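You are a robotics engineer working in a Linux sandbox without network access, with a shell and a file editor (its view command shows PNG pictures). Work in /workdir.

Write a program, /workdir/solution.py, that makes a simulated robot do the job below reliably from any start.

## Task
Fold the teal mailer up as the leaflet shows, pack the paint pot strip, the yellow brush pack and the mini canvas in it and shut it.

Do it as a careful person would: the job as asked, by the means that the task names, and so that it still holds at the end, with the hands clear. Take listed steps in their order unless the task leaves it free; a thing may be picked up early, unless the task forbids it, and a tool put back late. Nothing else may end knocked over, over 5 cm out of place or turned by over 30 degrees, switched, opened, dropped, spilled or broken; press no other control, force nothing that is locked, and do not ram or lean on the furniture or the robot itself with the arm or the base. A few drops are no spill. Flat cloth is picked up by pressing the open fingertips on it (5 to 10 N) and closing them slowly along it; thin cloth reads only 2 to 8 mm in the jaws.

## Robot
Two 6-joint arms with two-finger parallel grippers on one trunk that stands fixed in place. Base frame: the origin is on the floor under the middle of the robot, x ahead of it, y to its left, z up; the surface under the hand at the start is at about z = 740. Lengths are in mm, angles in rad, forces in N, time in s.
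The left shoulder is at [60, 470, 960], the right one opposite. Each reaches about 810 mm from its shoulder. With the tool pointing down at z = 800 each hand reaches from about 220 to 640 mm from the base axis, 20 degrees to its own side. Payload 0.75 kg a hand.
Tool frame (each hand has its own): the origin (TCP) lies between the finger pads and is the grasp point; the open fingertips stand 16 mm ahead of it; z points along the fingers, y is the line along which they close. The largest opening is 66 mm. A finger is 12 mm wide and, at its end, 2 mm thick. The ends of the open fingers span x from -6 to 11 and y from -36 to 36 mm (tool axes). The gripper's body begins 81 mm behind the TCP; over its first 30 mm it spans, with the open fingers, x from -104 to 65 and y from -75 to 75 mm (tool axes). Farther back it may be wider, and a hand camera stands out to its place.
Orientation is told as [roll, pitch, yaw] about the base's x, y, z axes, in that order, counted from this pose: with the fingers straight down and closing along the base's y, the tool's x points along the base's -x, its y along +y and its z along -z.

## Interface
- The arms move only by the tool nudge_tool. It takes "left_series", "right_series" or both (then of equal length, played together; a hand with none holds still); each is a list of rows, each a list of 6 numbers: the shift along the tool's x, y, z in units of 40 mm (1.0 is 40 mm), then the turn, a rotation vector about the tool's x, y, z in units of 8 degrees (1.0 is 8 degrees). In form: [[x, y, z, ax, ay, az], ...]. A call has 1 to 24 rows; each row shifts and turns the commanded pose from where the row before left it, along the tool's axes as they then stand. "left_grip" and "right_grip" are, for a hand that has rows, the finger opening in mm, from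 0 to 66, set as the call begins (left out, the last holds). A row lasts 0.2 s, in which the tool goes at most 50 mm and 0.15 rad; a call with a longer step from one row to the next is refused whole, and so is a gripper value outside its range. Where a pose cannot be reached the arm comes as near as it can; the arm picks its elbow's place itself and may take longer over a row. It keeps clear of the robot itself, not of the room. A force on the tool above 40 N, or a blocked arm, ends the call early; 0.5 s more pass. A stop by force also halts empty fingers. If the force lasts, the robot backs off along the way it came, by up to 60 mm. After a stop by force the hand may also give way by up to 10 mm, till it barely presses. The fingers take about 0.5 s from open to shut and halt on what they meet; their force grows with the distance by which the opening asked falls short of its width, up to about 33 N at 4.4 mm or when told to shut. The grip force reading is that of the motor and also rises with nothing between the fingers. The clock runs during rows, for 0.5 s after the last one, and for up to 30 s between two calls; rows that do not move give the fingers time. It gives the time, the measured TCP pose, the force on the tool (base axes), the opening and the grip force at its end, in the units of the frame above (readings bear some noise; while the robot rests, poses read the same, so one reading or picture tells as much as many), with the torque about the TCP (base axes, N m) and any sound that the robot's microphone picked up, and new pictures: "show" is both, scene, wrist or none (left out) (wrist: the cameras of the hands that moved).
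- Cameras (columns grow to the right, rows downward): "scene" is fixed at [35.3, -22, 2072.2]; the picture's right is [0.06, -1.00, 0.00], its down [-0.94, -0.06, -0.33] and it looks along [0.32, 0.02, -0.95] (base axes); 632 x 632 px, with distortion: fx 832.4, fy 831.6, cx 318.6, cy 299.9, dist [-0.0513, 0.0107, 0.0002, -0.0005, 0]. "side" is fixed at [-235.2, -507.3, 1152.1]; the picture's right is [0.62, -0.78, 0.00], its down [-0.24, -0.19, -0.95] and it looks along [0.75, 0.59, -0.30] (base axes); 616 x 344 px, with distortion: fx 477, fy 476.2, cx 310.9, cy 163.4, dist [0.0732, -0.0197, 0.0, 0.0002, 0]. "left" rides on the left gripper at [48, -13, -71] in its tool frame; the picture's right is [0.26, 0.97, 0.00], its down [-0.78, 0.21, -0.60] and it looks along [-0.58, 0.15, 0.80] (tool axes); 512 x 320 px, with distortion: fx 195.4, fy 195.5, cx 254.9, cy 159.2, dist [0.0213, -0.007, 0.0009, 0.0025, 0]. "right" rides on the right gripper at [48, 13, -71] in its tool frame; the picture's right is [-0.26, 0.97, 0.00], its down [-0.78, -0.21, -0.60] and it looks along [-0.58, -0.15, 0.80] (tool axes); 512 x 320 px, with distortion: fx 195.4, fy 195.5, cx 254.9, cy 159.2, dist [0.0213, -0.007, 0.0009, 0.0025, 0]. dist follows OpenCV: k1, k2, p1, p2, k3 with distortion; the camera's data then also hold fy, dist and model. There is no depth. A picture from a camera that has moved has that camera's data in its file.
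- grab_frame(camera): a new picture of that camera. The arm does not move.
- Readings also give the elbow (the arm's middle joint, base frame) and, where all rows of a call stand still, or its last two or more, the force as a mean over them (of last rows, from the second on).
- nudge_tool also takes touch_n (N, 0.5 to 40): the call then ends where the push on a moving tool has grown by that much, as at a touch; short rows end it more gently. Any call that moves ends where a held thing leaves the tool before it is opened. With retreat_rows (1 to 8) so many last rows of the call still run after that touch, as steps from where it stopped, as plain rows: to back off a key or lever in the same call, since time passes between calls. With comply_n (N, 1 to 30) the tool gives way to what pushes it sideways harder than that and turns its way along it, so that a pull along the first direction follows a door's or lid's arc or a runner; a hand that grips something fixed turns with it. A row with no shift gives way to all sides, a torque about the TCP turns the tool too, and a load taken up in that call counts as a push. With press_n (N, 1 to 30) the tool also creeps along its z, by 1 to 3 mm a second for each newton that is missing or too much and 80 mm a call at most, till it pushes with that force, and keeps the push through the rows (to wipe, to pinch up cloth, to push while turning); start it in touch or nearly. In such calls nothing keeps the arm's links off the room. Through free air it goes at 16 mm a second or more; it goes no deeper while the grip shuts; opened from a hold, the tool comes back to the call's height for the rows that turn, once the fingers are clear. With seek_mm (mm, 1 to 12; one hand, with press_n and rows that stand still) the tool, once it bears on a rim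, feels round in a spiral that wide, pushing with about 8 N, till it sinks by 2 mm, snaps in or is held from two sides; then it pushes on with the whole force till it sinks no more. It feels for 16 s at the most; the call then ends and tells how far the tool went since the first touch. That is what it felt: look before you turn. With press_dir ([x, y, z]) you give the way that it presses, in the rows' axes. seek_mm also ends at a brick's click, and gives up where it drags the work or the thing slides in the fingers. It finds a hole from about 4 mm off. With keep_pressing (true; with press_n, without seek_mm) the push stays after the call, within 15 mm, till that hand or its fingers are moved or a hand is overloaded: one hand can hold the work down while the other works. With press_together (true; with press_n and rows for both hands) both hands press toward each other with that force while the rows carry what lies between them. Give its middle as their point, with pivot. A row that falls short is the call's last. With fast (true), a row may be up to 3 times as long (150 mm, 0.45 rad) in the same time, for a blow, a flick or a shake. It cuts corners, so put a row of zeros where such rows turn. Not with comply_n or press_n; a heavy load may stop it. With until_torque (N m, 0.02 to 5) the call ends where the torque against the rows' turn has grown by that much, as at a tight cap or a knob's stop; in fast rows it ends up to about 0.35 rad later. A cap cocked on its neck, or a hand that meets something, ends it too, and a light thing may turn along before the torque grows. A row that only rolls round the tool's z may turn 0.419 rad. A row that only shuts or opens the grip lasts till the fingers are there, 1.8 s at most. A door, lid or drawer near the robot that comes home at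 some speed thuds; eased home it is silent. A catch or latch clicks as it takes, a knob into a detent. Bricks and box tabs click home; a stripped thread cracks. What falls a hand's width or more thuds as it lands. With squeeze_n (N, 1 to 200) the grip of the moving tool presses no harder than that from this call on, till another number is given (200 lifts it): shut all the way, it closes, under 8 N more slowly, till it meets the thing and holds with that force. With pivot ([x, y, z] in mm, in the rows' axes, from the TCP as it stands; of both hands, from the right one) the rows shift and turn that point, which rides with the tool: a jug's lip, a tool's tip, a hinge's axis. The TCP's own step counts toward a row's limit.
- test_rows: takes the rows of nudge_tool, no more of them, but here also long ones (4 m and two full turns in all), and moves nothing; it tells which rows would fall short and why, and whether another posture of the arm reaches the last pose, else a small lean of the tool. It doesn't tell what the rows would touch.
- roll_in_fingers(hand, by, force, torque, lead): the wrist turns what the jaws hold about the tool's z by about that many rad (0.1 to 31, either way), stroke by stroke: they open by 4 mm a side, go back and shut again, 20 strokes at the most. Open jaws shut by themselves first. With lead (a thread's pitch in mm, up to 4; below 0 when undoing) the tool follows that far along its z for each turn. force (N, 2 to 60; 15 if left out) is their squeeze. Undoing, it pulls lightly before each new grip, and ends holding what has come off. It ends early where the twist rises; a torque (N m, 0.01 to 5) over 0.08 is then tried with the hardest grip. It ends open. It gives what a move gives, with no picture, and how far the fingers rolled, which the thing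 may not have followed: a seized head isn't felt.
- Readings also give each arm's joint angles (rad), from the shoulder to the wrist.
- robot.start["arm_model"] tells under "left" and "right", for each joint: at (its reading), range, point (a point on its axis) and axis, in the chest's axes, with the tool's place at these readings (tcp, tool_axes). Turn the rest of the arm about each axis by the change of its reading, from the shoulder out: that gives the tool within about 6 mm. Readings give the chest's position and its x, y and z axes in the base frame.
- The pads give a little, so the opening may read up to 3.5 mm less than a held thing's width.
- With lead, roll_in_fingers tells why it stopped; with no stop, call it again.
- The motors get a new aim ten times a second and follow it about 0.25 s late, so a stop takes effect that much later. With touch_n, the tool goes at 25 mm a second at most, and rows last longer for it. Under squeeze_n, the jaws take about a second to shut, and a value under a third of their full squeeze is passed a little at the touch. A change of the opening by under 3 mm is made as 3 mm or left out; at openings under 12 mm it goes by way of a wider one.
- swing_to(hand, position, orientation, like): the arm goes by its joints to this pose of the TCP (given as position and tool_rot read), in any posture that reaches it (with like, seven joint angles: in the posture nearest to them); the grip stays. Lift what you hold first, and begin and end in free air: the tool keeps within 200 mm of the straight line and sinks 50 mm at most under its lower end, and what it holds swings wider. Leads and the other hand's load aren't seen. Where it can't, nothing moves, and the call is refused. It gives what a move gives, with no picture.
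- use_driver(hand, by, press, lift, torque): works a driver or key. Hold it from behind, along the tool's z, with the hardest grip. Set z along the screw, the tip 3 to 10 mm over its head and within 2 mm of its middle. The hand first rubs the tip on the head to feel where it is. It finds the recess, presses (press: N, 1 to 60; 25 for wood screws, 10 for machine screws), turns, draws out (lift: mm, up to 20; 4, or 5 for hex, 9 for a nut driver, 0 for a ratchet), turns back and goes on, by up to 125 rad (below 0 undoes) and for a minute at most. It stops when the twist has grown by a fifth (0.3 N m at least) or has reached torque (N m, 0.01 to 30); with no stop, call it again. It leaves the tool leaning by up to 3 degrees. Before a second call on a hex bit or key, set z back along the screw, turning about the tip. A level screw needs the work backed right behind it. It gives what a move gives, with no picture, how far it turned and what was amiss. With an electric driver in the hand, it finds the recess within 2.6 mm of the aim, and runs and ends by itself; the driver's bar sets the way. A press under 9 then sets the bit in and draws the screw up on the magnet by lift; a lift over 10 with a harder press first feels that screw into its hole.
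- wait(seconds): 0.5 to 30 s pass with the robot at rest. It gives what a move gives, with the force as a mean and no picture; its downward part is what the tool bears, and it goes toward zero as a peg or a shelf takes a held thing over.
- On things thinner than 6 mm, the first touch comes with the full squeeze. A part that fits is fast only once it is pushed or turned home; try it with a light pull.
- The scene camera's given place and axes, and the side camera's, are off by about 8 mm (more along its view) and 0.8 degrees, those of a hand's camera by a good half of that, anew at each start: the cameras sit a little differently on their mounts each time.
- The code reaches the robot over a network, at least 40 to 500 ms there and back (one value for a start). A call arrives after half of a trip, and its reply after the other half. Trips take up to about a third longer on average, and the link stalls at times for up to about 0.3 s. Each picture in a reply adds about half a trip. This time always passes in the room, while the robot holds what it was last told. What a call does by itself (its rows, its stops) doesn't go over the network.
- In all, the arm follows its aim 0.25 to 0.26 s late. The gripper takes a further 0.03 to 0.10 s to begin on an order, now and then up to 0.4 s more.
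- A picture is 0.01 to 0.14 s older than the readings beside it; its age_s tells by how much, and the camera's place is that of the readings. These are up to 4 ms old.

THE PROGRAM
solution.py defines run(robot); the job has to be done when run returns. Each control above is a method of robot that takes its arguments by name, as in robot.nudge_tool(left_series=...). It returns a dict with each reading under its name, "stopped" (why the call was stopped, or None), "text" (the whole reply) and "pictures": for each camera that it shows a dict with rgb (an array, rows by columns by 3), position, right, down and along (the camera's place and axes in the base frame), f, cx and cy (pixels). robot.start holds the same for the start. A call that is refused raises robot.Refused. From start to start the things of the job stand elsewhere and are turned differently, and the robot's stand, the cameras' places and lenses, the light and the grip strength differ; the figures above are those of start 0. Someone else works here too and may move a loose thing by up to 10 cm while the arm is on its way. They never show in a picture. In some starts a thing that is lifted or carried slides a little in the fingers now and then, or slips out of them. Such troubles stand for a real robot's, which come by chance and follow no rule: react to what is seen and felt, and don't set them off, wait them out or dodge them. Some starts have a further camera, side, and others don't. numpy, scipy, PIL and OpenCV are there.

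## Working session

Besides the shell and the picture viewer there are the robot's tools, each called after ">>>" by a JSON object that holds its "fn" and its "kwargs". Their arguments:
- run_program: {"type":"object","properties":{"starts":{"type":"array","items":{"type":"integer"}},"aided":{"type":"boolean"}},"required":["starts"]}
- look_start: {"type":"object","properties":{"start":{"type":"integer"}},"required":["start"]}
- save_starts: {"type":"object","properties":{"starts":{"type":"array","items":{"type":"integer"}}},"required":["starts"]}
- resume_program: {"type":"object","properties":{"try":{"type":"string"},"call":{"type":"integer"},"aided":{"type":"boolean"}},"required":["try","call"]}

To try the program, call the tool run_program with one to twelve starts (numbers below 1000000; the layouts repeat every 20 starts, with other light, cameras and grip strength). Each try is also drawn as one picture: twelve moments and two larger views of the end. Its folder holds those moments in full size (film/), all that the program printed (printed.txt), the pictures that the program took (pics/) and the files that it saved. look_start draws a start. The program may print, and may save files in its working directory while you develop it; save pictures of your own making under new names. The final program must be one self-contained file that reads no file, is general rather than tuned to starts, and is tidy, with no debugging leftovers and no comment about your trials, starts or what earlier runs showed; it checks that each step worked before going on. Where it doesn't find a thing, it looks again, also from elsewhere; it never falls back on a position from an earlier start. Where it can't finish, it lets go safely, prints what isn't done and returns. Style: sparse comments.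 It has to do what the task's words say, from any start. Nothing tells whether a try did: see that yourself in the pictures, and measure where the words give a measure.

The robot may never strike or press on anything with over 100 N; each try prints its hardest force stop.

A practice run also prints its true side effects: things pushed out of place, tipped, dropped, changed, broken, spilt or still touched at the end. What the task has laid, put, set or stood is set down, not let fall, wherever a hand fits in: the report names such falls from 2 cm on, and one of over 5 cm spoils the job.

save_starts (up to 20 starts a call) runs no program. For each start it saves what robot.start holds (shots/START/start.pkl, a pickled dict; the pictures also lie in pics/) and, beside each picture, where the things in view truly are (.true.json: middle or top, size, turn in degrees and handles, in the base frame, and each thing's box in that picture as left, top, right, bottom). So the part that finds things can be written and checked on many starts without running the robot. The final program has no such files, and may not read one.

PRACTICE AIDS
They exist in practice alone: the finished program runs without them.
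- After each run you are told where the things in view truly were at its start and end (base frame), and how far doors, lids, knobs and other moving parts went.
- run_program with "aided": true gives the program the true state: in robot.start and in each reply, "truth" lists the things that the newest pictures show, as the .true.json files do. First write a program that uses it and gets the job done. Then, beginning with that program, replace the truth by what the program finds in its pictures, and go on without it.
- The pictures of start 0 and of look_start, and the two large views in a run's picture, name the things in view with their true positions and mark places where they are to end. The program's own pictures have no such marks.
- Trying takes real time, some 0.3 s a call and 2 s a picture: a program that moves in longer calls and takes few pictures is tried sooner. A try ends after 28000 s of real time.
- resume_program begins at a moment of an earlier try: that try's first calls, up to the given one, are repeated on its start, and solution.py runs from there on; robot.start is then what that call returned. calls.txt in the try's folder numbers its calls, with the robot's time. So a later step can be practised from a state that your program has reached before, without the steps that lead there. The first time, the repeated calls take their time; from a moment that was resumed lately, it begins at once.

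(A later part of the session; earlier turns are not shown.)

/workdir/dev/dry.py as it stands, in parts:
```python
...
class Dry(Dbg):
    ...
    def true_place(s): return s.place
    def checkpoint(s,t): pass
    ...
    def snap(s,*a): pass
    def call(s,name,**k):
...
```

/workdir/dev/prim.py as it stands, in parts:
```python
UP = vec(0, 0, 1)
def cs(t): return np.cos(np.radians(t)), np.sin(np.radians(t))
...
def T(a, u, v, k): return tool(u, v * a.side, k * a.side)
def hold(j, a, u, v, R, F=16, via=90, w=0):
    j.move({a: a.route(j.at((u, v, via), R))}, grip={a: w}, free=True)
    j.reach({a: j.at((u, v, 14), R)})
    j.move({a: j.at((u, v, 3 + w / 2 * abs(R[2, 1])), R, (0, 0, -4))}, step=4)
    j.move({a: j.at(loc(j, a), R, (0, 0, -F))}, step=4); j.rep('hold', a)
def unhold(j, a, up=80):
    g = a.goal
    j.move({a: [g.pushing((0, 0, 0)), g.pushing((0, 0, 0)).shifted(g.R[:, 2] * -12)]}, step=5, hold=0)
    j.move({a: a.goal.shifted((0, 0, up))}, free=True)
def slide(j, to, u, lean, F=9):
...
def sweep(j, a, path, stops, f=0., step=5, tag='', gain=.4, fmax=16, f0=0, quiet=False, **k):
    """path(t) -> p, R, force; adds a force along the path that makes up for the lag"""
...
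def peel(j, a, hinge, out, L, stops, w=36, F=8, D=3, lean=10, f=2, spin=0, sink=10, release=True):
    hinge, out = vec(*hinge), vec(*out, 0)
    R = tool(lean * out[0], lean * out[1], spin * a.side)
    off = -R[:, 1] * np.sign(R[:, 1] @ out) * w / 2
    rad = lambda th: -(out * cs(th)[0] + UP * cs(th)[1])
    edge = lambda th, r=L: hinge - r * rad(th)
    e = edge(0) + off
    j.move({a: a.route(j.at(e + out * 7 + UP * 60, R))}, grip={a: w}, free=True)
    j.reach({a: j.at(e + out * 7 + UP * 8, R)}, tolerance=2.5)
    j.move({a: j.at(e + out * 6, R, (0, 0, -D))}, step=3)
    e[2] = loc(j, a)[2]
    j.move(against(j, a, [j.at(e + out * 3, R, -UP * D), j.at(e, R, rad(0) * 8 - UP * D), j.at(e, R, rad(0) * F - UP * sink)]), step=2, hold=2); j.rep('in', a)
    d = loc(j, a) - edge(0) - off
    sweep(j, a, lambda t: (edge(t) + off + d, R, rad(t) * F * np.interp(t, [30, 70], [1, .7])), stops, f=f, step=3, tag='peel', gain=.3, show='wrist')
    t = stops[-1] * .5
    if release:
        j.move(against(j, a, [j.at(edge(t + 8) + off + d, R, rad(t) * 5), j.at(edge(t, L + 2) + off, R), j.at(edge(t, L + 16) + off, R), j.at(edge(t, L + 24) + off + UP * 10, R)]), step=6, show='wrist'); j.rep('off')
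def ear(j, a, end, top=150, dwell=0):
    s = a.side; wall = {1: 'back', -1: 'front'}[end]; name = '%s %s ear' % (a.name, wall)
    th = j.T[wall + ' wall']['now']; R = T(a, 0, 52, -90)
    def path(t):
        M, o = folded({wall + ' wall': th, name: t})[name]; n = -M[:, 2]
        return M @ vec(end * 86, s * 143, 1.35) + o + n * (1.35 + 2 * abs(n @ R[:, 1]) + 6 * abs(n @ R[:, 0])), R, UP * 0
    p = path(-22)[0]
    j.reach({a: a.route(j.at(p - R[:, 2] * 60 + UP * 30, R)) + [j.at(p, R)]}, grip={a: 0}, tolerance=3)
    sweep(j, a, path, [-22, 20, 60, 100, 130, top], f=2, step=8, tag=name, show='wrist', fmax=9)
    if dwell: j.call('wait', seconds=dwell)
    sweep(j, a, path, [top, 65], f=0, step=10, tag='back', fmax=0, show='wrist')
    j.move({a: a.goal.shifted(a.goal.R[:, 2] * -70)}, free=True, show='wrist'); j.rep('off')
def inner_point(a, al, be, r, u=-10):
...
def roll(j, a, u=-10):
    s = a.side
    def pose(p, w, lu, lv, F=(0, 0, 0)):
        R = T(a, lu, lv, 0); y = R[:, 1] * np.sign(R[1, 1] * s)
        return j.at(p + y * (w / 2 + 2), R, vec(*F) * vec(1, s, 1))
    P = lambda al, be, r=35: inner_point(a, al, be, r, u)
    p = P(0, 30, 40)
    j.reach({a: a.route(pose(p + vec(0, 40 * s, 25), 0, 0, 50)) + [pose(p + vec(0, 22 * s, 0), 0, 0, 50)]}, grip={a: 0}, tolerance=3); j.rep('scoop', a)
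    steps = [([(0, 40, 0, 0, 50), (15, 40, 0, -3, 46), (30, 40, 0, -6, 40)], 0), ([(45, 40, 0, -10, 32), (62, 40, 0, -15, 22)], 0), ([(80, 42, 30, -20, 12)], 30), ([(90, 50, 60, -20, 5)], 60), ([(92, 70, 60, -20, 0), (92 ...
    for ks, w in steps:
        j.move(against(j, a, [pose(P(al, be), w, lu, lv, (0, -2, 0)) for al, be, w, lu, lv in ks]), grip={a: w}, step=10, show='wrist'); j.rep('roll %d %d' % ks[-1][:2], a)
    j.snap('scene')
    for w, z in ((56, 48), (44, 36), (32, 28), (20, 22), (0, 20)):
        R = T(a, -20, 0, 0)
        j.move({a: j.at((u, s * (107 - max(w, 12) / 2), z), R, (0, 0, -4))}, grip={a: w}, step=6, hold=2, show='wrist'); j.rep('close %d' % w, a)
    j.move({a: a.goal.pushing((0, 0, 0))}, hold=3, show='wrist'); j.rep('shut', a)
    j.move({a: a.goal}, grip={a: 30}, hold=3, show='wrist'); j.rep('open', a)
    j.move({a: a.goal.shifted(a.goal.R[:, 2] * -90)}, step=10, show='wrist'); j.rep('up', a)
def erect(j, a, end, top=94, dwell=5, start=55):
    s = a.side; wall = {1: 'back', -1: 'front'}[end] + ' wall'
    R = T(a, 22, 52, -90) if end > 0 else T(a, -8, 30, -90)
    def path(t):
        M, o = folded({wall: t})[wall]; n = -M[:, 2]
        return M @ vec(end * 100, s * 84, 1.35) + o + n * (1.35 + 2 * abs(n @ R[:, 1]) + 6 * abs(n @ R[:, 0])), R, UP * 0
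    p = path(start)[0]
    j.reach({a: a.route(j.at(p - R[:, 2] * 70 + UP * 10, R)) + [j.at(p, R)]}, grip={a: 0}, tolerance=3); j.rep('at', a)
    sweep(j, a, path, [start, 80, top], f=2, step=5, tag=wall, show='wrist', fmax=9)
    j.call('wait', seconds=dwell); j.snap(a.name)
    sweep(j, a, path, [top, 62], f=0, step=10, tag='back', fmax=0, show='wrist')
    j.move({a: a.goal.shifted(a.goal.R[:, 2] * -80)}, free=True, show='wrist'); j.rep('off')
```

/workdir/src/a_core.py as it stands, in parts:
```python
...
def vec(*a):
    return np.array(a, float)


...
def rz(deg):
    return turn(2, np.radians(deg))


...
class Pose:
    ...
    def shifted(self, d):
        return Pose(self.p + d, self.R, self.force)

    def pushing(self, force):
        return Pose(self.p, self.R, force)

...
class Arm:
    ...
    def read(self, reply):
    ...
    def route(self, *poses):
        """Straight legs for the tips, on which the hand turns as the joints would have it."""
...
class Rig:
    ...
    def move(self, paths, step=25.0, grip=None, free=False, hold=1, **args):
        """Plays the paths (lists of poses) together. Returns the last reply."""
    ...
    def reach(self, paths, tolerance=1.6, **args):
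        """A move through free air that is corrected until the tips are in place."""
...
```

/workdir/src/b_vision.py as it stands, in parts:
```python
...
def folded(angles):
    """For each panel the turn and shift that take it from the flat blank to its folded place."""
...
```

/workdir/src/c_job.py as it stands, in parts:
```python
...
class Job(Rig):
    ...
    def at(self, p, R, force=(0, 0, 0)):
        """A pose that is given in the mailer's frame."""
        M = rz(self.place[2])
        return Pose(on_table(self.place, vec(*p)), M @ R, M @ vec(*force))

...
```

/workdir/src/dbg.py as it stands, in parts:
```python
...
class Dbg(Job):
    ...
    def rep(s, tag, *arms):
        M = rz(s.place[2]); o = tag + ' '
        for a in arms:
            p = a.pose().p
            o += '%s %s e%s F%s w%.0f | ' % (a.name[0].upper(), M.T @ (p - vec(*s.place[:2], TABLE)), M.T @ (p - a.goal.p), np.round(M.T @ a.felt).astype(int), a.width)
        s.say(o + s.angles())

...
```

>>> {"fn": "resume_program", "kwargs": {"try": "031_start16", "call": 222, "aided": true}}

```text
start 16: the program ran to its end; ended at 513 s after 24 calls; force stops 0; side effects: kit box is still touched; picture: runs/034_start16/film.png
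truly, at the start (base frame, mm): teal mailer middle [350.0, -20.0, 741.0], turned -93.0 degrees; paint pot strip middle [442.0, 382.0, 749.0], turned 10.0 degrees; teal mailer inside top [354.0, -20.0, 743.0], turned -93.0 degrees; yellow brush pack middle [593.0, -249.0, 748.0], turned 50.0 degrees; mini canvas middle [454.0, -358.0, 748.0], turned 92.0 degrees; teal mailer left wall top middle [360.0, 146.0, 741.0], turned to 0.0 degrees (shut 90.0, open 0.0); teal mailer left inner wall middle [362.0, 178.0, 741.0], turned to 0.0 degrees (shut 90.0, open 0.0); teal mailer left outer wall middle [358.0, 113.0, 741.0], turned to 0.0 degrees (shut 90.0, open 0.0); teal mailer left back ear middle [447.0, 102.0, 741.0], turned to 0.0 degrees (shut 90.0, open 0.0); teal mailer left front ear middle [268.0, 112.0, 741.0], turned to -0.0 degrees (shut 90.0, open 0.0); teal mailer left lid wing middle [538.0, 83.0, 741.0], turned to 0.0 degrees (shut 90.0, open 0.0); teal mailer back wall middle [441.0, -25.0, 741.0], turned to -0.0 degrees (shut 90.0, open 0.0); teal mailer right wall top middle [341.0, -185.0, 741.0], turned to 0.0 degrees (shut 90.0, open 0.0); teal mailer right inner wall middle [339.0, -218.0, 741.0], turned to 0.0 degrees (shut 90.0, open 0.0); teal mailer right outer wall middle [343.0, -153.0, 741.0], turned to 0.0 degrees (shut 90.0, open 0.0); teal mailer right back ear middle [433.0, -152.0, 741.0], turned to 0.0 degrees (shut 90.0, open 0.0)
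truly, at the end (base frame, mm): teal mailer middle [419.0, 16.0, 741.0], turned -90.0 degrees; paint pot strip middle [442.0, 382.0, 749.0], turned 10.0 degrees; teal mailer inside top [423.0, 16.0, 743.0], turned -90.0 degrees; yellow brush pack middle [593.0, -249.0, 748.0], turned 50.0 degrees; mini canvas middle [454.0, -358.0, 748.0], turned 92.0 degrees; teal mailer right front ear middle [380.0, -89.0, 774.0], turned to 80.4 degrees (shut 90.0, open 0.0); teal mailer right back ear middle [463.0, -92.0, 775.0], turned to 71.5 degrees (shut 90.0, open 0.0); teal mailer right outer wall middle [420.0, -117.0, 742.0], turned to 0.1 degrees (shut 90.0, open 0.0); teal mailer front wall middle [352.0, 15.0, 770.0], turned to 79.0 degrees (shut 90.0, open 0.0); teal mailer left front ear middle [378.0, 121.0, 774.0], turned to 77.3 degrees (shut 90.0, open 0.0); teal mailer back wall middle [487.0, 16.0, 770.0], turned to 77.4 degrees (shut 90.0, open 0.0); teal mailer right wall top middle [421.0, -150.0, 742.0], turned to 0.7 degrees (shut 90.0, open 0.0); teal mailer right inner wall middle [421.0, -182.0, 742.0], turned to -0.0 degrees (shut 90.0, open 0.0); teal mailer left outer wall middle [418.0, 149.0, 742.0], turned to 0.1 degrees (shut 90.0, open 0.0); teal mailer right lid wing middle [503.0, -97.0, 860.0], turned to 0.6 degrees (shut 90.0, open 0.0); teal mailer lid middle [503.0, 16.0, 858.0], turned to 4.1 degrees (shut 90.0, open 0.0)
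truly, parts that move: teal mailer left wall top turns from 90 (shut) to 0 (open) degrees: 0 at the start, 0 to 0.7 on the way, 0.6 at the end; teal mailer left inner wall turns from 90 (shut) to 0 (open) degrees: 0 at the start, 0 to 0 on the way, -0 at the end; teal mailer left outer wall turns from 90 (shut) to 0 (open) degrees: 0 at the start, 0 to 0.2 on the way, 0.1 at the end; teal mailer left back ear turns from 90 (shut) to 0 (open) degrees: 0 at the start, 0 to 82.1 on the way, 82 at the end; teal mailer left front ear turns from 90 (shut) to 0 (open) degrees: -0 at the start, -0 to 77.4 on the way, 77.3 at the end; teal mailer left lid wing turns from 90 (shut) to 0 (open) degrees: 0 at the start, 0 to 5.7 on the way, 4.8 at the end; teal mailer back wall turns from 90 (shut) to 0 (open) degrees: -0 at the start, -0 to 89.9 on the way, 77.4 at the end; teal mailer right wall top turns from 90 (shut) to 0 (open) degrees: 0 at the start, 0 to 0.7 on the way, 0.7 at the end
230 hold R [-10.9 -56.    6.2] e[ 0.4 -0.3  0.2] F[-1  1 21] w0 | box [1. 1. 0.] t0 z0 bw=70 fw=70 lid=5
232 at L [87.  83.4 29.8] e[-0.7 -0.6 -0.2] F[-7  3  2] w0 | box [ 2.  1. -1.] t0 z0 bw=74 fw=70 lbe=82 lwt=1 lid=5
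233 back wall 80 f 2.0 lag -0.3 L [70.7 83.3 37. ] e[-0.8 -0.7 -1.7] F[ 9 -4 -5] w0 | box [ 2.  0. -1.] t0 z0 bw=89 fw=70 lbe=82 lfe=77 lid=5
234 back wall 94 f 1.9 lag 1.8 L [64.9 85.9 37.3] e[ 1.6  1.9 -2.8] F[ 9 -2 -4] w0 | box [-1.  1.  1.] t0 z0 bw=90 fw=70 lbe=82 lfe=77 lid=4
236 snap box [-1.  1.  1.] t0 z0 bw=90 fw=70 lbe=82 lfe=77 lid=4
237 back 62 f 0.0 lag 0.6 L [82.5 83.8 30.4] e[-1.2 -0.2 -2.7] F[-7  4  3] w0 | box [-1.  1.  1.] t0 z0 bw=78 fw=70 lbe=82 lfe=77 lid=4
238 off box [-1.  1.  1.] t0 z0 bw=77 fw=70 lbe=82
240 at L [-88.1  84.   30.2] e[-0.7  0.   0. ] F[-3  3  4] w0 | box [-1.  1.  1.] t0 z0 bw=77 fw=76 lbe=82 lfe=77
241 front wall 80 f 2.0 lag -0.1 L [-71.6  84.4  38.3] e[ 0.2  0.4 -0.4] F[-3  3  2] w0 | box [-1.  1.  1.] t0 z0 bw=77 fw=91 lbe=82 lfe=77
242 front wall 94 f 2.0 lag 8.5 L [-71.   84.4  38.3] e[-8.5  0.4 -1.7] F[-10   8   5] w0 | box [-1.  1.  1.] t0 z0 bw=77 fw=91 lbe=82 lfe=77
244 snap box [-0.  1.  1.] t0 z0 bw=77 fw=91 lbe=82 lfe=77
245 back 62 f 0.0 lag 1.3 L [-84.1  85.8  31.9] e[-0.6  1.8 -1.3] F[ 1 -1  2] w0 | box [-0.  1.  0.] t0 z0 bw=77 fw=79 lbe=82 lfe=77
246 off box [-0.  1.  0.] t0 z0 bw=77 fw=79 lfe=77 lid=4
246 checkpoint erect
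```

```bash
cd /workdir; grep checkpoint runs/027_start16/lines.txt; tail -12 runs/027_start16/lines.txt | cut -c1-200; cat > dev/stages.py <<'E'
def back_grip(j, t, w, r=22):
    M, o = folded({'back wall': t, 'left lid wing': w})['left lid wing']
    return M @ vec(168, 92 + r, 1.35) + o, M @ rz(-10) @ T(j.left, 0, 90, 180)
def back_path(j):
    def path(t, N=0):
        p, M = back_grip(j, t, np.interp(t, [0, 30, 60, 90, 120, 150, 165], [41, 36, 20, 0, -20, -28, -30]))
        return p, M, -vec(cs(t)[0], 0, cs(t)[1]) * np.interp(t, [0, 60, 98, 120, 160], [0, 2, 13, 9, 0])
    return path
def back_end(j, f):
    L, R = j.arms; path = back_path(j)
    unhold(j, R, 10)
    j.move({R: [R.goal.shifted((-40, -80, 40)), j.at((-80, -240, 170), T(R, -10, 15, -90))]}, free=True)
    sweep(j, L, path, [98, 115, 130, 145, 154], f=f, f0=f, tag='back', fmax=16, quiet=True)
    j.call('wait', seconds=6); j.snap('scene')
    sweep(j, L, lambda t: path(t)[:2] + (UP * -4,), [154, 120, 90], f=0, tag='back', fmax=0, quiet=True)
    j.move({L: L.goal.pushing((0, 0, 0))}, grip={L: 60}, hold=3)
    j.move({L: L.goal.shifted((0, 70, 30))}, step=10); j.snap('scene')
def front(j):
    L, R = j.arms
    j.move({L: L.route(j.at((-100, 60, 130), T(L, -5, 5, -90))), R: R.route(j.at((-10, -170, 100), T(R, 0, 25, 0)))}, free=True)
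    hold(j, R, 25, -126, T(R, 0, 28, 0), 19, via=50)
    peel(j, L, (-61.5, -82, 1.35), (-1, 0), 58.5, [0, 10, 25, 42, 60], spin=-90, f=3, F=16)
    V = -72
    Rr = T(L, -13, 20, -90); off = Rr[:, 1] * np.sign(Rr[0, 1]) * 18
    def path(t):
        rad = vec(-cs(t)[0], 0, cs(t)[1]); nrm = vec(cs(t)[1], 0, cs(t)[0])
        p = vec(-61.5, V, 1.35) + off - 1.35 * nrm
        p = p + (rad * 58.5 + vec(.26, 0, -.97) * 13 if t < 75 else rad * 45.5)
        return p, Rr, -rad * np.interp(t, [15, 28, 60, 90, 150], [0, 7, 6, 3, 3])
    p = path(25)[0]
    j.reach({L: [j.at(p + vec(-14, 0, 12), Rr), j.at(p + vec(-8, 0, 0), Rr)]}, step=10)
    sweep(j, L, path, [25, 40, 57, 75, 95, 115, 135, 153], f=4, tag='front', quiet=True)
    j.call('wait', seconds=6); j.snap('left')
    sweep(j, L, lambda t: path(t)[:2] + (UP * 0,), [153, 75], f=0, tag='front', fmax=0, quiet=True)
    j.move({L: [L.goal.shifted((-10, 0, 5)), L.goal.shifted((-15, 20, 70))]}, step=10)
    unhold(j, R); j.snap('scene')
def ears(j):
    L, R = j.arms
    for a, b in ((R, L), (L, R)):
        j.move({a: a.route(j.at((-60, 240 * a.side, 150), T(a, 0, 30, -90))), b: b.route(j.at((-15, 130 * b.side, 130), T(b, -20, 15, 0)))}, free=True)
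        hold(j, b, -12, 50 * b.side, T(b, -20, 15, 0), 19)
        j.T['front wall']['now'] = j.T['back wall']['now'] = 84
        ear(j, a, -1, 140, 4)
        j.T['front wall']['now'] = j.T['back wall']['now'] = 84
        ear(j, a, 1, 138, 4)
        if a is R: unhold(j, b, 110); j.snap('scene'); j.place = j.true_place()
E
sed -i 's#dev/prim.py dev/\$1.py#dev/prim.py dev/stages.py dev/$1.py#' dev/mk
python3 - <<'E'
s=open('/workdir/dev/prim.py').read()
s=s.replace("tag=name, show='wrist', fmax=9)","tag=name, fmax=9, quiet=True)").replace("if dwell: j.call('wait', seconds=dwell)","if dwell: j.call('wait', seconds=dwell); j.snap(a.name)").replace("sweep(j, a, path, [top, 65], f=0, step=10, tag='back', fmax=0, show='wrist')","sweep(j, a, path, [top, 68], f=0, step=10, tag='back', fmax=0)")
s=s.replace("j.move({a: a.goal.shifted(a.goal.R[:, 2] * -70)}, free=True, show='wrist'); j.rep('off')","j.move({a: a.goal.shifted(a.goal.R[:, 2] * -70)}, free=True)")
s=s.replace("tag='peel', gain=.3, show='wrist')","tag='peel', gain=.3, quiet=True)")
open('/workdir/dev/prim.py','w').write(s)
E
cat > dev/x17.py <<'E'
def experiment(j):
    L, R = j.arms
    j.mute = ('left lid wing', 'right lid wing', 'tuck flap', 'right wall top', 'left wall top')
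    back_end(j, 6)
    j.place = j.true_place()
    j.move({L: L.route(L.goal.shifted((-40, 40, 40)), j.at((-25, 200, 130), T(L, 0, 3, -90)))}, free=True)
    slide(j, (412, 15, 0), -25, 0)
    front(j)
    j.place = j.true_place()
    j.checkpoint('front')
    ears(j)
    j.snap('scene'); j.place = j.true_place()
    j.checkpoint('ears')
E
cat dev/x12.py | head -8; dev/mk x17 runs/027_start16/state_98.txt
```

```text
91 checkpoint wing
97 checkpoint 98
113 checkpoint back
101 snap box [-0.  2.  0.] t0 z1 bw=97 llw=-5 lid=2
102 back 115 f 1.6 lag 5.8 L [ 28.5 115.1 100.1] e[ 6.3  2.  -0.4] F[ 1 -1  1] w2 | box [-0.  3.  0.] t0 z1 bw=109 llw=-15 lid=5
103 back 130 f 3.9 lag 2.9 L [  3.4 114.8  87.9] e[ 3.9  2.5 -0.5] F[ 2 -1  1] w2 | box [-2.  4. -1.] t0 z0 bw=127 llw=-21 lid=4
104 back 145 f 5.1 lag 7.2 L [-13.3 114.2  74. ] e[6.8 2.5 3.5] F[4 0 3] w2 | box [-3.  4. -1.] t0 z0 bw=137 lbe=-2 llw=-24 lid=8
105 back 160 f 8.0 lag 13.2 L [-25.9 111.8  58.2] e[ 9.   0.6 10.3] F[ 4  4 16] w3 | box [-5.  0. -1.] t0 z1 bw=142 lbe=-10 llw=-20 lid=20 tf=-6
106 snap box [-5.  0. -1.] t0 z1 bw=143 lbe=-13 llw=-20 lid=19 tf=-6
107 back 135 f 0.0 lag 0.3 L [ -7.3 113.3  83.2] e[0.2 1.2 0.3] F[-3  2  3] w2 | box [-8.  2. -1.] t0 z0 bw=130 lbe=-4 llw=-22 lid=6
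108 back 110 f 0.0 lag -1.0 L [ 29.1 113.7 102.2] e[-0.8  0.3 -0.9] F[-4  1  2] w2 | box [-10.   3.  -1.] t0 z0 bw=104 lbe=-4 llw=-12 lid=6
109 back 86 f 0.0 lag -0.7 L [ 67.  115.5 104.3] e[-0.9  1.5 -3.3] F[ 2 -1 -4] w2 | box [-9.  4.  0.] t0 z1 bw=79 lbe=-4 llw=2 lid=6
110 open L [ 69.7 114.3 110.6] e[1.8 0.3 3. ] F[-1  1 -3] w60 | box [-8.  4.  0.] t0 z0 bw=77 lbe=-4 llw=3 lid=6
113 snap box [-8.  4.  0.] t0 z0 lbe=-4 llw=3 lid=6
113 checkpoint back
def experiment(j):
    L, R = j.arms
    j.mute = ('lid', 'back wall', 'left back ear', 'right back ear', 'left lid wing', 'tuck flap')
    j.move({L: L.route(j.at((-100, 100, 120), T(L, -5, 5, 90))), R: R.route(j.at((-25, -130, 120), T(R, 0, 15, -90)))}, free=True)
    hold(j, R, 0, -25, T(R, 0, 25, -90), 18, via=60)
    j.checkpoint('held')
    a = L; hinge, out, Ln, w, F, D = vec(-61.5, 32, 1.35), vec(-1, 0, 0), 58.5, 36, 8, 3
    Rr = T(L, -10, 0, 90)
```

>>> {"fn": "resume_program", "kwargs": {"try": "027_start16", "call": 97, "aided": true}}

```text
start 16: the program ran to its end; ended at 444 s after 114 calls; force stops 0; side effects: kit box is still touched; picture: runs/035_start16/film.png
truly, at the start (base frame, mm): teal mailer middle [350.0, -20.0, 741.0], turned -93.0 degrees; paint pot strip middle [442.0, 382.0, 749.0], turned 10.0 degrees; teal mailer inside top [354.0, -20.0, 743.0], turned -93.0 degrees; yellow brush pack middle [593.0, -249.0, 748.0], turned 50.0 degrees; mini canvas middle [454.0, -358.0, 748.0], turned 92.0 degrees; teal mailer left wall top middle [360.0, 146.0, 741.0], turned to 0.0 degrees (shut 90.0, open 0.0); teal mailer left inner wall middle [362.0, 178.0, 741.0], turned to 0.0 degrees (shut 90.0, open 0.0); teal mailer left outer wall middle [358.0, 113.0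, 741.0], turned to 0.0 degrees (shut 90.0, open 0.0); teal mailer left back ear middle [447.0, 102.0, 741.0], turned to 0.0 degrees (shut 90.0, open 0.0); teal mailer left front ear middle [268.0, 112.0, 741.0], turned to -0.0 degrees (shut 90.0, open 0.0); teal mailer left lid wing middle [538.0, 83.0, 741.0], turned to 0.0 degrees (shut 90.0, open 0.0); teal mailer back wall middle [441.0, -25.0, 741.0], turned to -0.0 degrees (shut 90.0, open 0.0); teal mailer right wall top middle [341.0, -185.0, 741.0], turned to 0.0 degrees (shut 90.0, open 0.0); teal mailer right inner wall middle [339.0, -218.0, 741.0], turned to 0.0 degrees (shut 90.0, open 0.0); teal mailer right outer wall middle [343.0, -153.0, 741.0], turned to 0.0 degrees (shut 90.0, open 0.0); teal mailer right back ear middle [433.0, -152.0, 741.0], turned to 0.0 degrees (shut 90.0, open 0.0)
truly, at the end (base frame, mm): teal mailer middle [414.0, 12.0, 741.0], turned -92.0 degrees; paint pot strip middle [442.0, 382.0, 749.0], turned 10.0 degrees; teal mailer inside top [418.0, 11.0, 743.0], turned -92.0 degrees; yellow brush pack middle [593.0, -249.0, 748.0], turned 50.0 degrees; mini canvas middle [454.0, -358.0, 748.0], turned 92.0 degrees; teal mailer right front ear middle [371.0, -91.0, 774.0], turned to 81.3 degrees (shut 90.0, open 0.0); teal mailer front wall middle [348.0, 14.0, 770.0], turned to 80.4 degrees (shut 90.0, open 0.0); teal mailer right back ear middle [454.0, -96.0, 776.0], turned to 76.9 degrees (shut 90.0, open 0.0); teal mailer right outer wall middle [410.0, -121.0, 741.0], turned to 0.0 degrees (shut 90.0, open 0.0); teal mailer left inner wall middle [421.0, 210.0, 742.0], turned to -0.0 degrees (shut 90.0, open 0.0); teal mailer left wall top middle [420.0, 177.0,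 742.0], turned to 0.5 degrees (shut 90.0, open 0.0); teal mailer left back ear middle [461.0, 116.0, 776.0], turned to 76.3 degrees (shut 90.0, open 0.0); teal mailer left outer wall middle [419.0, 144.0, 742.0], turned to 0.0 degrees (shut 90.0, open 0.0); teal mailer back wall middle [484.0, 9.0, 770.0], turned to 74.7 degrees (shut 90.0, open 0.0); teal mailer left lid wing middle [510.0, 122.0, 858.0], turned to 3.0 degrees (shut 90.0, open 0.0); teal mailer right wall top middle [409.0, -154.0, 742.0], turned to 0.6 degrees (shut 90.0, open 0.0)
truly, parts that move: teal mailer left wall top turns from 90 (shut) to 0 (open) degrees: 0 at the start, -0.1 to 0.6 on the way, 0.5 at the end; teal mailer left inner wall turns from 90 (shut) to 0 (open) degrees: 0 at the start, 0 to 0 on the way, -0 at the end; teal mailer left outer wall turns from 90 (shut) to 0 (open) degrees: 0 at the start, -0.1 to 0.8 on the way, 0 at the end; teal mailer left back ear turns from 90 (shut) to 0 (open) degrees: 0 at the start, -19.8 to 131.5 on the way, 76.3 at the end; teal mailer left front ear turns from 90 (shut) to 0 (open) degrees: -0 at the start, -29.4 to 141.1 on the way, 81.8 at the end; teal mailer left lid wing turns from 90 (shut) to 0 (open) degrees: 0 at the start, -25.2 to 81.2 on the way, 3 at the end; teal mailer back wall turns from 90 (shut) to 0 (open) degrees: -0 at the start, -0.1 to 144.8 on the way, 74.7 at the end; teal mailer right wall top turns from 90 (shut) to 0 (open) degrees: 0 at the start, 0 to 0.7 on the way, 0.6 at the end
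2] F[-11   8   3] w37 | box [3.  0.1 0. ] t0 z0 bw=78 fw=64 lfe=1 rbe=-7
134 off box [3.  1.1 0. ] t0 z0 bw=78 fw=30 lfe=1 rbe=-7
143 front 153 f 10.9 lag 8.5 L [-12.8 -74.1  32.1] e[-8.8 -2.8  4.9] F[-14  16  22] w37 | box [ 5.  -0.8  0. ] t0 z0 bw=78 fw=142 lfe=-8 rbe=-7 rfe=-8
145 snap box [ 5.  -0.8  0. ] t0 z0 bw=78 fw=149 lfe=-29 rbe=-7 rfe=-29
146 front 75 f 0.0 lag -0.9 L [-55.7 -71.8  48.1] e[ 1.3 -0.5 -0.8] F[ 4 -6 -2] w36 | box [ 5.  -0.8  0. ] t0 z0 bw=78 fw=87 lfe=-13 rbe=-7 rfe=-13
150 snap box [5.  0.2 0. ] t0 z1 bw=78 fw=87 lfe=-13 rbe=-7 rfe=-13
150 checkpoint front
156 hold L [-12.5  50.5   7.4] e[-0.1 -0.2 -0.1] F[ 0  1 22] w0 | box [ 1. -1.  0.] t0 z0 bw=78 fw=87 lbe=-7 lfe=-13 rfe=-13
162 right front ear 140 f 1.4 lag 0.3 R [-31.7 -69.5  29.2] e[1.1 0.7 0.2] F[-2 -3  3] w0 | box [ 1.1 -2.   0. ] t0 z0 bw=78 fw=81 lbe=-7 lfe=-13 rbe=-7 rfe=140
164 snap box [ 1. -1.  0.] t0 z0 bw=78 fw=81 lbe=-7 lfe=-13 rbe=-7 rfe=140
165 back 68 f 0.0 lag -0.1 R [ -27.1 -121.    28.9] e[-0.5  0.4 -0.7] F[ 3  2 -3] w0 | box [ 1. -1.  0.] t0 z0 bw=78 fw=81 lbe=-7 lfe=-13 rbe=-7 rfe=81
173 right back ear 138 f 0.9 lag 0.8 R [ 34.2 -74.8  26.4] e[ 2.4 -3.5 -2.7] F[-5 -7  2] w0 | box [ 1. -1.  0.] t0 z0 bw=75 fw=81 lbe=-7 lfe=-13 rbe=132 rfe=81
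175 snap box [ 2.  -0.9  0. ] t0 z0 bw=75 fw=81 lbe=-7 lfe=-13 rbe=133 rfe=81
176 back 68 f 0.0 lag -0.6 R [  25.5 -121.3   28.9] e[-1.   0.1 -0.7] F[ 3  2 -4] w0 | box [ 2.  -0.9  0. ] t0 z0 bw=75 fw=81 lfe=-13 rbe=77 rfe=81
180 snap box [ 2.  -0.9  0. ] t0 z0 bw=75 fw=81 lfe=-13 rbe=77 rfe=81
188 hold R [-11.7 -51.8   6.2] e[ 0.7 -0.3  0.2] F[ 0  0 24] w0 | box [1. 1. 0.] t0 z0 bw=75 fw=81 lfe=-13 rbe=77 rfe=81
194 left front ear 140 f 1.6 lag 0.1 L [-32.1  69.7  28.1] e[ 0.7 -0.5 -0.9] F[1 0 1] w0 | box [1. 1. 0.] t0 z0 bw=75 fw=81 lbe=-7 lfe=140 rbe=77 rfe=81
196 snap box [1. 1. 0.] t0 z0 bw=75 fw=81 lbe=-7 lfe=141 rbe=77 rfe=81
197 back 68 f 0.0 lag -0.9 L [-25.3 121.2  30.7] e[ 1.2 -0.2  1. ] F[ 3 -2 -3] w0 | box [1. 1. 0.] t0 z0 bw=75 fw=80 lbe=-7 lfe=82 rbe=77 rfe=81
206 left back ear 138 f 0.9 lag 2.0 L [32.5 74.9 26.2] e[ 0.7  3.6 -2.9] F[-5  7  2] w0 | box [1. 1. 0.] t0 z0 bw=75 fw=80 lbe=131 lfe=82 rbe=77 rfe=81
208 snap box [1. 1. 0.] t0 z0 bw=75 fw=80 lbe=132 lfe=82 rbe=77 rfe=81
209 back 68 f 0.0 lag -0.7 L [ 26.3 120.8  30.8] e[-0.2 -0.6  1.1] F[-5  1  2] w0 | box [1. 1. 0.] t0 z0 bw=75 fw=80 lbe=76 lfe=82 rbe=77 rfe=81
211 snap box [1. 1. 0.] t0 z0 bw=75 fw=80 lbe=76 rbe=77 rfe=81
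211 checkpoint ears
```

```bash
cd /workdir; head -14 runs/035_start16/lines.txt | cut -c1-180; cat > dev/x18.py <<'E'
def experiment(j):
    L, R = j.arms
    j.mute = ('left lid wing', 'right lid wing', 'tuck flap', 'right wall top', 'right back ear', 'right front ear', 'lid')
    a, b = L, R
    erect(j, a, 1, 86, 0, 62)
    j.move({a: j.at((-20, 220 * a.side, 130), a.goal.R)}, free=True)
    erect(j, a, -1, 86, 0, 62)
    j.snap('scene'); j.place = j.true_place()
    peel(j, a, (-8, 165.8 * a.side, 1.35), (0, a.side), 61, [0, 15, 35, 55, 78], F=10)
    j.checkpoint('peeled')
    roll(j, a)
    j.snap('scene', 'left', 'right')
    j.checkpoint('lwall')
E
python3 - <<'E'
s=open('/workdir/dev/prim.py').read()
s=s.replace("""    sweep(j, a, path, [start, 80, top], f=2, step=5, tag=wall, show='wrist', fmax=9)
    j.call('wait', seconds=dwell); j.snap(a.name)
    sweep(j, a, path, [top, 62], f=0, step=10, tag='back', fmax=0, show='wrist')
    j.move({a: a.goal.shifted(a.goal.R[:, 2] * -80)}, free=True, show='wrist'); j.rep('off')""","""    sweep(j, a, path, [start, top], f=2, step=5, tag=wall, show='wrist', fmax=9)
    j.move({a: [j.at(*path(70)), j.at(*path(70)).shifted(a.goal.R[:, 2] * -80)]}, free=True)""").replace("[j.at(p, R)]}, grip={a: 0}, tolerance=3); j.rep('at', a)","[j.at(p, R)]}, grip={a: 0}, tolerance=3)")
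open('/workdir/dev/prim.py','w').write(s)
E
dev/mk x18 runs/035_start16/state_ears.txt
```

```text
104 back 154 f 7.8 lag 10.7 L [-21.7 114.1  65.2] e[7.9 2.8 7.7] F[5 1 7] w2 | box [-4.  3. -1.] t0 z0 bw=141 lbe=-8 lid=15
106 snap box [-7.  3. -1.] t0 z0 bw=145 fw=1 lbe=-20 lid=10
108 back 90 f 0.0 lag -1.5 L [ 60.  114.9 105.1] e[-1.5  0.9 -2.8] F[0 0 3] w2 | box [-11.   5.  -3.] t1 z2 bw=88 lbe=-7 lfe=1 low=1 lid=2
111 snap box [-11.   5.  -3.] t0 z0 lbe=-7 lfe=1 low=1 lid=1
118 slid L [-28.5 135.4   5.2] e[-2.5 -1.3  0.3] F[-7  3 12] w0 | R [ -31.5 -135.4    4. ] e[-3.9  2.3  0.5] F[-8 -4 12] w0 | box [-5.8 -1.5 -1.5] t0 z0 lbe=-7 lfe=1 rbe=-7
120 up box [-4.8 -1.5 -1.5] t0 z1 lfe=1 rbe=-7
125 hold R [  23.8 -126.7    4.5] e[ 0.1 -0.  -0. ] F[ 0  0 22] w0 | box [1. 0. 0.] t0 z0 bw=78 fw=1 lfe=1 rbe=-7
129 in L [-100.5  -81.1    6.3] e[ 1.8  0.9 -0. ] F[-9 -1 15] w38 | box [1. 0. 0.] t0 z0 bw=78 fw=1 lfe=1 rbe=-7
133 peel 60 f 9.3 lag -2.7 L [-66.9 -81.2  54.8] e[ 4.3 -0.2 -2.2] F[-11   8   3] w37 | box [3.  0.1 0. ] t0 z0 bw=78 fw=64 lfe=1 rbe=-7
134 off box [3.  1.1 0. ] t0 z0 bw=78 fw=30 lfe=1 rbe=-7
143 front 153 f 10.9 lag 8.5 L [-12.8 -74.1  32.1] e[-8.8 -2.8  4.9] F[-14  16  22] w37 | box [ 5.  -0.8  0. ] t0 z0 bw=78 fw=142 lfe=-8 rbe=-7 rfe=-8
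145 snap box [ 5.  -0.8  0. ] t0 z0 bw=78 fw=149 lfe=-29 rbe=-7 rfe=-29
146 front 75 f 0.0 lag -0.9 L [-55.7 -71.8  48.1] e[ 1.3 -0.5 -0.8] F[ 4 -6 -2] w36 | box [ 5.  -0.8  0. ] t0 z0 bw=78 fw=87 lfe=-13 rbe=-7 rfe=-13
150 snap box [5.  0.2 0. ] t0 z1 bw=78 fw=87 lfe=-13 rbe=-7 rfe=-13
```

>>> {"fn": "resume_program", "kwargs": {"try": "035_start16", "call": 211, "aided": true}}

```text
start 16: the program ran to its end; ended at 519 s after 38 calls; force stops 0; side effects: kit box is still touched; picture: runs/036_start16/film.png
truly, at the start (base frame, mm): teal mailer middle [350.0, -20.0, 741.0], turned -93.0 degrees; paint pot strip middle [442.0, 382.0, 749.0], turned 10.0 degrees; teal mailer inside top [354.0, -20.0, 743.0], turned -93.0 degrees; yellow brush pack middle [593.0, -249.0, 748.0], turned 50.0 degrees; mini canvas middle [454.0, -358.0, 748.0], turned 92.0 degrees; teal mailer left wall top middle [360.0, 146.0, 741.0], turned to 0.0 degrees (shut 90.0, open 0.0); teal mailer left inner wall middle [362.0, 178.0, 741.0], turned to 0.0 degrees (shut 90.0, open 0.0); teal mailer left outer wall middle [358.0, 113.0, 741.0], turned to 0.0 degrees (shut 90.0, open 0.0); teal mailer left back ear middle [447.0, 102.0, 741.0], turned to 0.0 degrees (shut 90.0, open 0.0); teal mailer left front ear middle [268.0, 112.0, 741.0], turned to -0.0 degrees (shut 90.0, open 0.0); teal mailer left lid wing middle [538.0, 83.0, 741.0], turned to 0.0 degrees (shut 90.0, open 0.0); teal mailer back wall middle [441.0, -25.0, 741.0], turned to -0.0 degrees (shut 90.0, open 0.0); teal mailer right wall top middle [341.0, -185.0, 741.0], turned to 0.0 degrees (shut 90.0, open 0.0); teal mailer right inner wall middle [339.0, -218.0, 741.0], turned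 to 0.0 degrees (shut 90.0, open 0.0); teal mailer right outer wall middle [343.0, -153.0, 741.0], turned to 0.0 degrees (shut 90.0, open 0.0); teal mailer right back ear middle [433.0, -152.0, 741.0], turned to 0.0 degrees (shut 90.0, open 0.0)
truly, at the end (base frame, mm): teal mailer middle [414.0, 12.0, 741.0], turned -92.0 degrees; paint pot strip middle [442.0, 382.0, 749.0], turned 10.0 degrees; teal mailer inside top [418.0, 12.0, 743.0], turned -92.0 degrees; yellow brush pack middle [593.0, -249.0, 748.0], turned 50.0 degrees; mini canvas middle [454.0, -358.0, 748.0], turned 92.0 degrees; teal mailer right front ear middle [373.0, -91.0, 772.0], turned to 81.2 degrees (shut 90.0, open 0.0); teal mailer left inner wall middle [418.0, 127.0, 808.0], turned to 63.2 degrees (shut 90.0, open 0.0); teal mailer front wall middle [349.0, 14.0, 771.0], turned to 84.4 degrees (shut 90.0, open 0.0); teal mailer right back ear middle [449.0, -95.0, 773.0], turned to 76.8 degrees (shut 90.0, open 0.0); teal mailer right outer wall middle [409.0, -121.0, 742.0], turned to 0.2 degrees (shut 90.0, open 0.0); teal mailer left front ear middle [380.0, 117.0, 772.0], turned to 82.4 degrees (shut 90.0, open 0.0); teal mailer left wall top middle [418.0, 153.0, 791.0], turned to 37.2 degrees (shut 90.0, open 0.0); teal mailer back wall middle [479.0, 10.0, 771.0], turned to 83.0 degrees (shut 90.0, open 0.0); teal mailer left outer wall middle [418.0, 134.0, 765.0], turned to 50.8 degrees (shut 90.0, open 0.0); teal mailer right wall top middle [408.0, -154.0, 742.0], turned to 0.6 degrees (shut 90.0, open 0.0); teal mailer left back ear middle [455.0, 115.0, 773.0], turned to 81.3 degrees (shut 90.0, open 0.0)
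truly, parts that move: teal mailer left wall top turns from 90 (shut) to 0 (open) degrees: 0 at the start, -0.1 to 68.3 on the way, 37.2 at the end; teal mailer left inner wall turns from 90 (shut) to 0 (open) degrees: 0 at the start, 0 to 112.6 on the way, 63.2 at the end; teal mailer left outer wall turns from 90 (shut) to 0 (open) degrees: 0 at the start, -0.1 to 90.4 on the way, 50.8 at the end; teal mailer left back ear turns from 90 (shut) to 0 (open) degrees: 0 at the start, -19.8 to 131.5 on the way, 81.3 at the end; teal mailer left front ear turns from 90 (shut) to 0 (open) degrees: -0 at the start, -29.4 to 141.1 on the way, 82.4 at the end; teal mailer left lid wing turns from 90 (shut) to 0 (open) degrees: 0 at the start, -25.2 to 4.9 on the way, 4.8 at the end; teal mailer back wall turns from 90 (shut) to 0 (open) degrees: -0 at the start, -0 to 144.8 on the way, 83 at the end; teal mailer right wall top turns from 90 (shut) to 0 (open) degrees: 0 at the start, 0 to 0.7 on the way, 0.6 at the end
. 0. 0.] t0 z0 bw=85 fw=88 lfe=82
226 in L [ -8.7 212.7   5.3] e[-0.7  3.7 -0.2] F[-3 12 19] w38 | box [0. 0. 0.] t0 z0 bw=84 fw=88 lbe=76 lfe=82
230 peel 78 f 2.3 lag 1.0 L [-13.1 164.3  59.2] e[-4.5 -0.2 -5.8] F[-3  5  1] w36 | box [ 1. -1.  0.] t0 z0 bw=84 fw=88 lbe=76 lfe=82 liw=16 low=8 lwt=46
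231 off box [ 1. -1.  0.] t0 z0 bw=84 fw=88 lbe=76 lfe=82 liw=5 lwt=21
231 checkpoint peeled
232 scoop L [-10.2 226.1  20.2] e[-0.2 -1.6  0.3] F[-3  1  3] w0 | box [ 1. -1.  0.] t0 z0 bw=84 fw=88 lbe=76 lfe=82 liw=5 lwt=21
233 roll 30 40 L [ -9.3 174.2  66.9] e[ 0.6  0.2 -0.2] F[-1  2 -4] w0 | box [0. 0. 0.] t0 z0 bw=84 fw=88 lbe=76 lfe=82 liw=14 low=19 lwt=44
234 roll 62 40 L [-10.5 128.4  93.8] e[-0.6  0.1 -0.3] F[-3  5  2] w0 | box [0. 0. 0.] t0 z0 bw=81 fw=86 lbe=79 lfe=83 liw=15 low=50 lwt=47
235 roll 80 42 L [-10.4 108.5  93.8] e[-1.  -3.4  0.4] F[-3  5  3] w30 | box [0. 0. 0.] t0 z0 bw=78 fw=85 lbe=85 lfe=87 liw=14 low=72 lwt=47
236 roll 90 50 L [-10.7 100.4  89.2] e[-1.2 -6.2  1.4] F[-2  4  2] w60 | box [0. 0. 0.] t0 z0 bw=78 fw=84 lbe=89 lfe=89 liw=14 low=87 lwt=47
237 roll 92 90 L [-11.3  87.8  68.9] e[-1.3 -5.4  3.1] F[-2  3  5] w60 | box [0. 0. 0.] t0 z0 bw=80 fw=84 lbe=97 lfe=90 liw=21 low=90 lwt=68
238 snap box [0. 0. 0.] t0 z0 bw=80 fw=84 lbe=97 lfe=90 liw=21 low=90 lwt=68
239 close 56 L [-10.7  79.4  44.7] e[-0.7  0.4 -3.3] F[-2  4  3] w56 | box [0. 0. 0.] t0 z0 bw=80 fw=84 lbe=95 lfe=90 liw=52 low=90 lwt=67
240 close 44 L [-12.5  85.2  32.4] e[-2.5  0.2 -3.6] F[ 1 -2  4] w44 | box [0. 0. 0.] t0 z0 bw=81 fw=84 lbe=92 lfe=89 liw=71 low=89 lwt=67
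241 close 32 L [-12.9  91.   23.5] e[-2.9 -0.  -4.5] F[ 1 -2  4] w32 | box [0. 0. 0.] t0 z0 bw=82 fw=84 lbe=89 lfe=89 liw=88 low=88 lwt=67
242 close 20 L [-13.5  97.2  16.3] e[-3.5  0.2 -5.7] F[ 0 -2  3] w21 | box [0. 0. 0.] t0 z0 bw=82 fw=84 lbe=89 lfe=90 liw=104 low=89 lwt=67
243 close 0 L [-13.5  99.6  15.6] e[-3.5 -1.4 -4.4] F[ 4 -8 -3] w8 | box [0. 0. 0.] t0 z0 bw=83 fw=84 lbe=90 lfe=90 liw=112 low=90 lwt=68
244 shut L [-13.6  99.6  16. ] e[-3.6 -1.4 -4. ] F[-1 -2 -6] w8 | box [0. 0. 0.] t0 z1 bw=83 fw=84 lbe=90 lfe=90 liw=113 low=90 lwt=67
245 open L [-11.8  98.   19.8] e[-1.8 -3.  -0.2] F[-1 -1 -3] w31 | box [0. 0. 0.] t0 z0 bw=83 fw=84 lbe=89 lfe=89 liw=104 low=89 lwt=61
246 up L [-42.1 101.2 104. ] e[-1.4  0.2 -0.6] F[ 3 -4 -2] w30 | box [0. 0. 0.] t0 z0 bw=83 fw=84 lbe=81 lfe=82 liw=63 low=51 lwt=37
249 snap box [0. 0. 0.] t0 z0 bw=83 fw=84 lbe=81 lfe=82 liw=63 low=51 lwt=37
249 checkpoint lwall
```

```bash
cd /workdir; python3 - <<'E'
s=open('/workdir/dev/prim.py').read()
i=s.index("    j.snap('scene')\n    for w, z in ((56")
k=s.index("def erect")
s=s[:i]+"""    R = T(a, -20, 0, 0)
    for w, z in ((56, 48), (44, 40), (32, 35), (20, 33)):
        j.move({a: j.at((u, s * (107 - w / 2), z), R, (0, 0, -3))}, grip={a: w}, step=6, hold=2)
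    j.snap(a.name); j.rep('close', a)
    j.checkpoint('close')
    j.move({a: j.at((u, s * 100, 32), R, (0, 0, -3))}, grip={a: 0}, squeeze_n=8, step=6, hold=6, show='wrist'); j.rep('shut', a)
    for z in (28, 24, 20):
        j.move({a: j.at((u, s * 100, z), R, (0, 0, -14))}, step=3, hold=2, show='wrist'); j.rep('down', a)
    j.move({a: a.pose()}, hold=1)
    j.move({a: a.goal}, grip={a: 30}, hold=3, squeeze_n=200, show='wrist'); j.rep('open', a)
    j.move({a: a.goal.shifted(a.goal.R[:, 2] * -90)}, step=10, show='wrist'); j.rep('up', a)
"""+s[k:]
s=s.replace("grip={a: w}, step=10, show='wrist'); j.rep('roll %d %d' % ks[-1][:2], a)","grip={a: w}, step=10)")
open('/workdir/dev/prim.py','w').write(s)
E
cat > dev/x19.py <<'E'
def experiment(j):
    L, R = j.arms
    roll(j, L)
    j.checkpoint('lwall')
E
dev/mk x19 runs/036_start16/state_peeled.txt
```

```text
(no output)
```

>>> {"fn": "resume_program", "kwargs": {"try": "036_start16", "call": 231, "aided": true}}

```text
start 16: the program ran to its end; ended at 522 s after 18 calls; force stops 0; side effects: kit box is still touched; picture: runs/037_start16/film.png
truly, at the start (base frame, mm): teal mailer middle [350.0, -20.0, 741.0], turned -93.0 degrees; paint pot strip middle [442.0, 382.0, 749.0], turned 10.0 degrees; teal mailer inside top [354.0, -20.0, 743.0], turned -93.0 degrees; yellow brush pack middle [593.0, -249.0, 748.0], turned 50.0 degrees; mini canvas middle [454.0, -358.0, 748.0], turned 92.0 degrees; teal mailer left wall top middle [360.0, 146.0, 741.0], turned to 0.0 degrees (shut 90.0, open 0.0); teal mailer left inner wall middle [362.0, 178.0, 741.0], turned to 0.0 degrees (shut 90.0, open 0.0); teal mailer left outer wall middle [358.0, 113.0, 741.0], turned to 0.0 degrees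 (shut 90.0, open 0.0); teal mailer left back ear middle [447.0, 102.0, 741.0], turned to 0.0 degrees (shut 90.0, open 0.0); teal mailer left front ear middle [268.0, 112.0, 741.0], turned to -0.0 degrees (shut 90.0, open 0.0); teal mailer left lid wing middle [538.0, 83.0, 741.0], turned to 0.0 degrees (shut 90.0, open 0.0); teal mailer back wall middle [441.0, -25.0, 741.0], turned to -0.0 degrees (shut 90.0, open 0.0); teal mailer right wall top middle [341.0, -185.0, 741.0], turned to 0.0 degrees (shut 90.0, open 0.0); teal mailer right inner wall middle [339.0, -218.0, 741.0], turned to 0.0 degrees (shut 90.0, open 0.0); teal mailer right outer wall middle [343.0, -153.0, 741.0], turned to 0.0 degrees (shut 90.0, open 0.0); teal mailer right back ear middle [433.0, -152.0, 741.0], turned to 0.0 degrees (shut 90.0, open 0.0)
truly, at the end (base frame, mm): teal mailer middle [413.0, 13.0, 741.0], turned -91.0 degrees; paint pot strip middle [442.0, 382.0, 749.0], turned 10.0 degrees; teal mailer inside top [417.0, 13.0, 743.0], turned -91.0 degrees; yellow brush pack middle [593.0, -249.0, 748.0], turned 50.0 degrees; mini canvas middle [454.0, -358.0, 748.0], turned 92.0 degrees; teal mailer right front ear middle [373.0, -90.0, 772.0], turned to 81.2 degrees (shut 90.0, open 0.0); teal mailer left wall top middle [416.0, 114.0, 802.0], turned to 72.4 degrees (shut 90.0, open 0.0); teal mailer front wall middle [349.0, 15.0, 771.0], turned to 84.4 degrees (shut 90.0, open 0.0); teal mailer right back ear middle [449.0, -94.0, 773.0], turned to 76.8 degrees (shut 90.0, open 0.0); teal mailer left front ear middle [379.0, 114.0, 772.0], turned to 89.5 degrees (shut 90.0, open 0.0); teal mailer right outer wall middle [410.0, -119.0, 742.0], turned to 0.1 degrees (shut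 90.0, open 0.0); teal mailer left inner wall middle [416.0, 110.0, 774.0], turned to 106.6 degrees (shut 90.0, open 0.0); teal mailer left outer wall middle [416.0, 117.0, 771.0], turned to 89.8 degrees (shut 90.0, open 0.0); teal mailer back wall middle [478.0, 12.0, 771.0], turned to 83.5 degrees (shut 90.0, open 0.0); teal mailer right wall top middle [409.0, -152.0, 742.0], turned to 0.5 degrees (shut 90.0, open 0.0); teal mailer left back ear middle [453.0, 113.0, 773.0], turned to 89.5 degrees (shut 90.0, open 0.0)
truly, parts that move: teal mailer left wall top turns from 90 (shut) to 0 (open) degrees: 0 at the start, 0 to 74.8 on the way, 72.4 at the end; teal mailer left inner wall turns from 90 (shut) to 0 (open) degrees: 0 at the start, 0 to 107.9 on the way, 106.6 at the end; teal mailer left outer wall turns from 90 (shut) to 0 (open) degrees: 0 at the start, 0 to 90.4 on the way, 89.8 at the end; teal mailer left back ear turns from 90 (shut) to 0 (open) degrees: 0 at the start, 0 to 97.1 on the way, 89.5 at the end; teal mailer left front ear turns from 90 (shut) to 0 (open) degrees: -0 at the start, -0 to 90 on the way, 89.5 at the end; teal mailer left lid wing turns from 90 (shut) to 0 (open) degrees: 0 at the start, 0 to 4.9 on the way, 4.8 at the end; teal mailer back wall turns from 90 (shut) to 0 (open) degrees: -0 at the start, -0 to 92.2 on the way, 83.5 at the end; teal mailer right wall top turns from 90 (shut) to 0 (open) degrees: 0 at the start, 0 to 0.6 on the way, 0.5 at the end
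232 scoop L [-10.6 225.7  20.1] e[-0.6 -2.1  0.2] F[-4  2  3] w0 | box [ 1. -1.  0.] t0 z0 bw=84 fw=88 lbe=76 lfe=82 liw=5 lwt=21
242 snap box [0. 0. 0.] t0 z0 bw=83 fw=84 lbe=89 lfe=89 liw=88 low=89 lwt=75
242 close L [-10.4  95.7  33.8] e[-0.4 -1.3  0.8] F[ 2 -4  1] w21 | box [0. 0. 0.] t0 z0 bw=83 fw=84 lbe=89 lfe=89 liw=88 low=89 lwt=75
242 checkpoint close
243 shut L [-11.1  97.4  32.3] e[-1.1 -2.6  0.3] F[ 3 -5  0] w14 | box [0. 0. 0.] t0 z0 bw=83 fw=84 lbe=90 lfe=89 liw=99 low=89 lwt=73
244 down L [-11.3  97.5  27.6] e[-1.3 -2.5 -0.4] F[ 0 -2 17] w14 | box [0. 0. 0.] t0 z0 bw=83 fw=84 lbe=89 lfe=90 liw=100 low=89 lwt=73
245 down L [-11.8  97.5  22.8] e[-1.8 -2.5 -1.2] F[ 1 -3 16] w14 | box [0. 0. 0.] t0 z0 bw=83 fw=84 lbe=90 lfe=90 liw=101 low=89 lwt=72
246 down L [-16.1 101.    9.7] e[ -6.1   1.  -10.3] F[ 1 -4  8] w9 | box [-1.  1.  0.] t0 z0 bw=83 fw=84 lbe=90 lfe=90 liw=108 low=90 lwt=72
248 open L [-17.7  99.   10.9] e[-1.6 -2.   1.2] F[ 0  0 -2] w30 | box [-1.  1.  1.] t0 z0 bw=84 fw=84 lbe=90 lfe=90 liw=107 low=90 lwt=72
249 up L [-48.2 100.2  94.1] e[-2.8 -0.3 -0.7] F[ 3 -5 -1] w30 | box [-1.  1.  1.] t0 z0 bw=84 fw=84 lbe=90 lfe=90 liw=107 low=90 lwt=72
249 checkpoint lwall
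```

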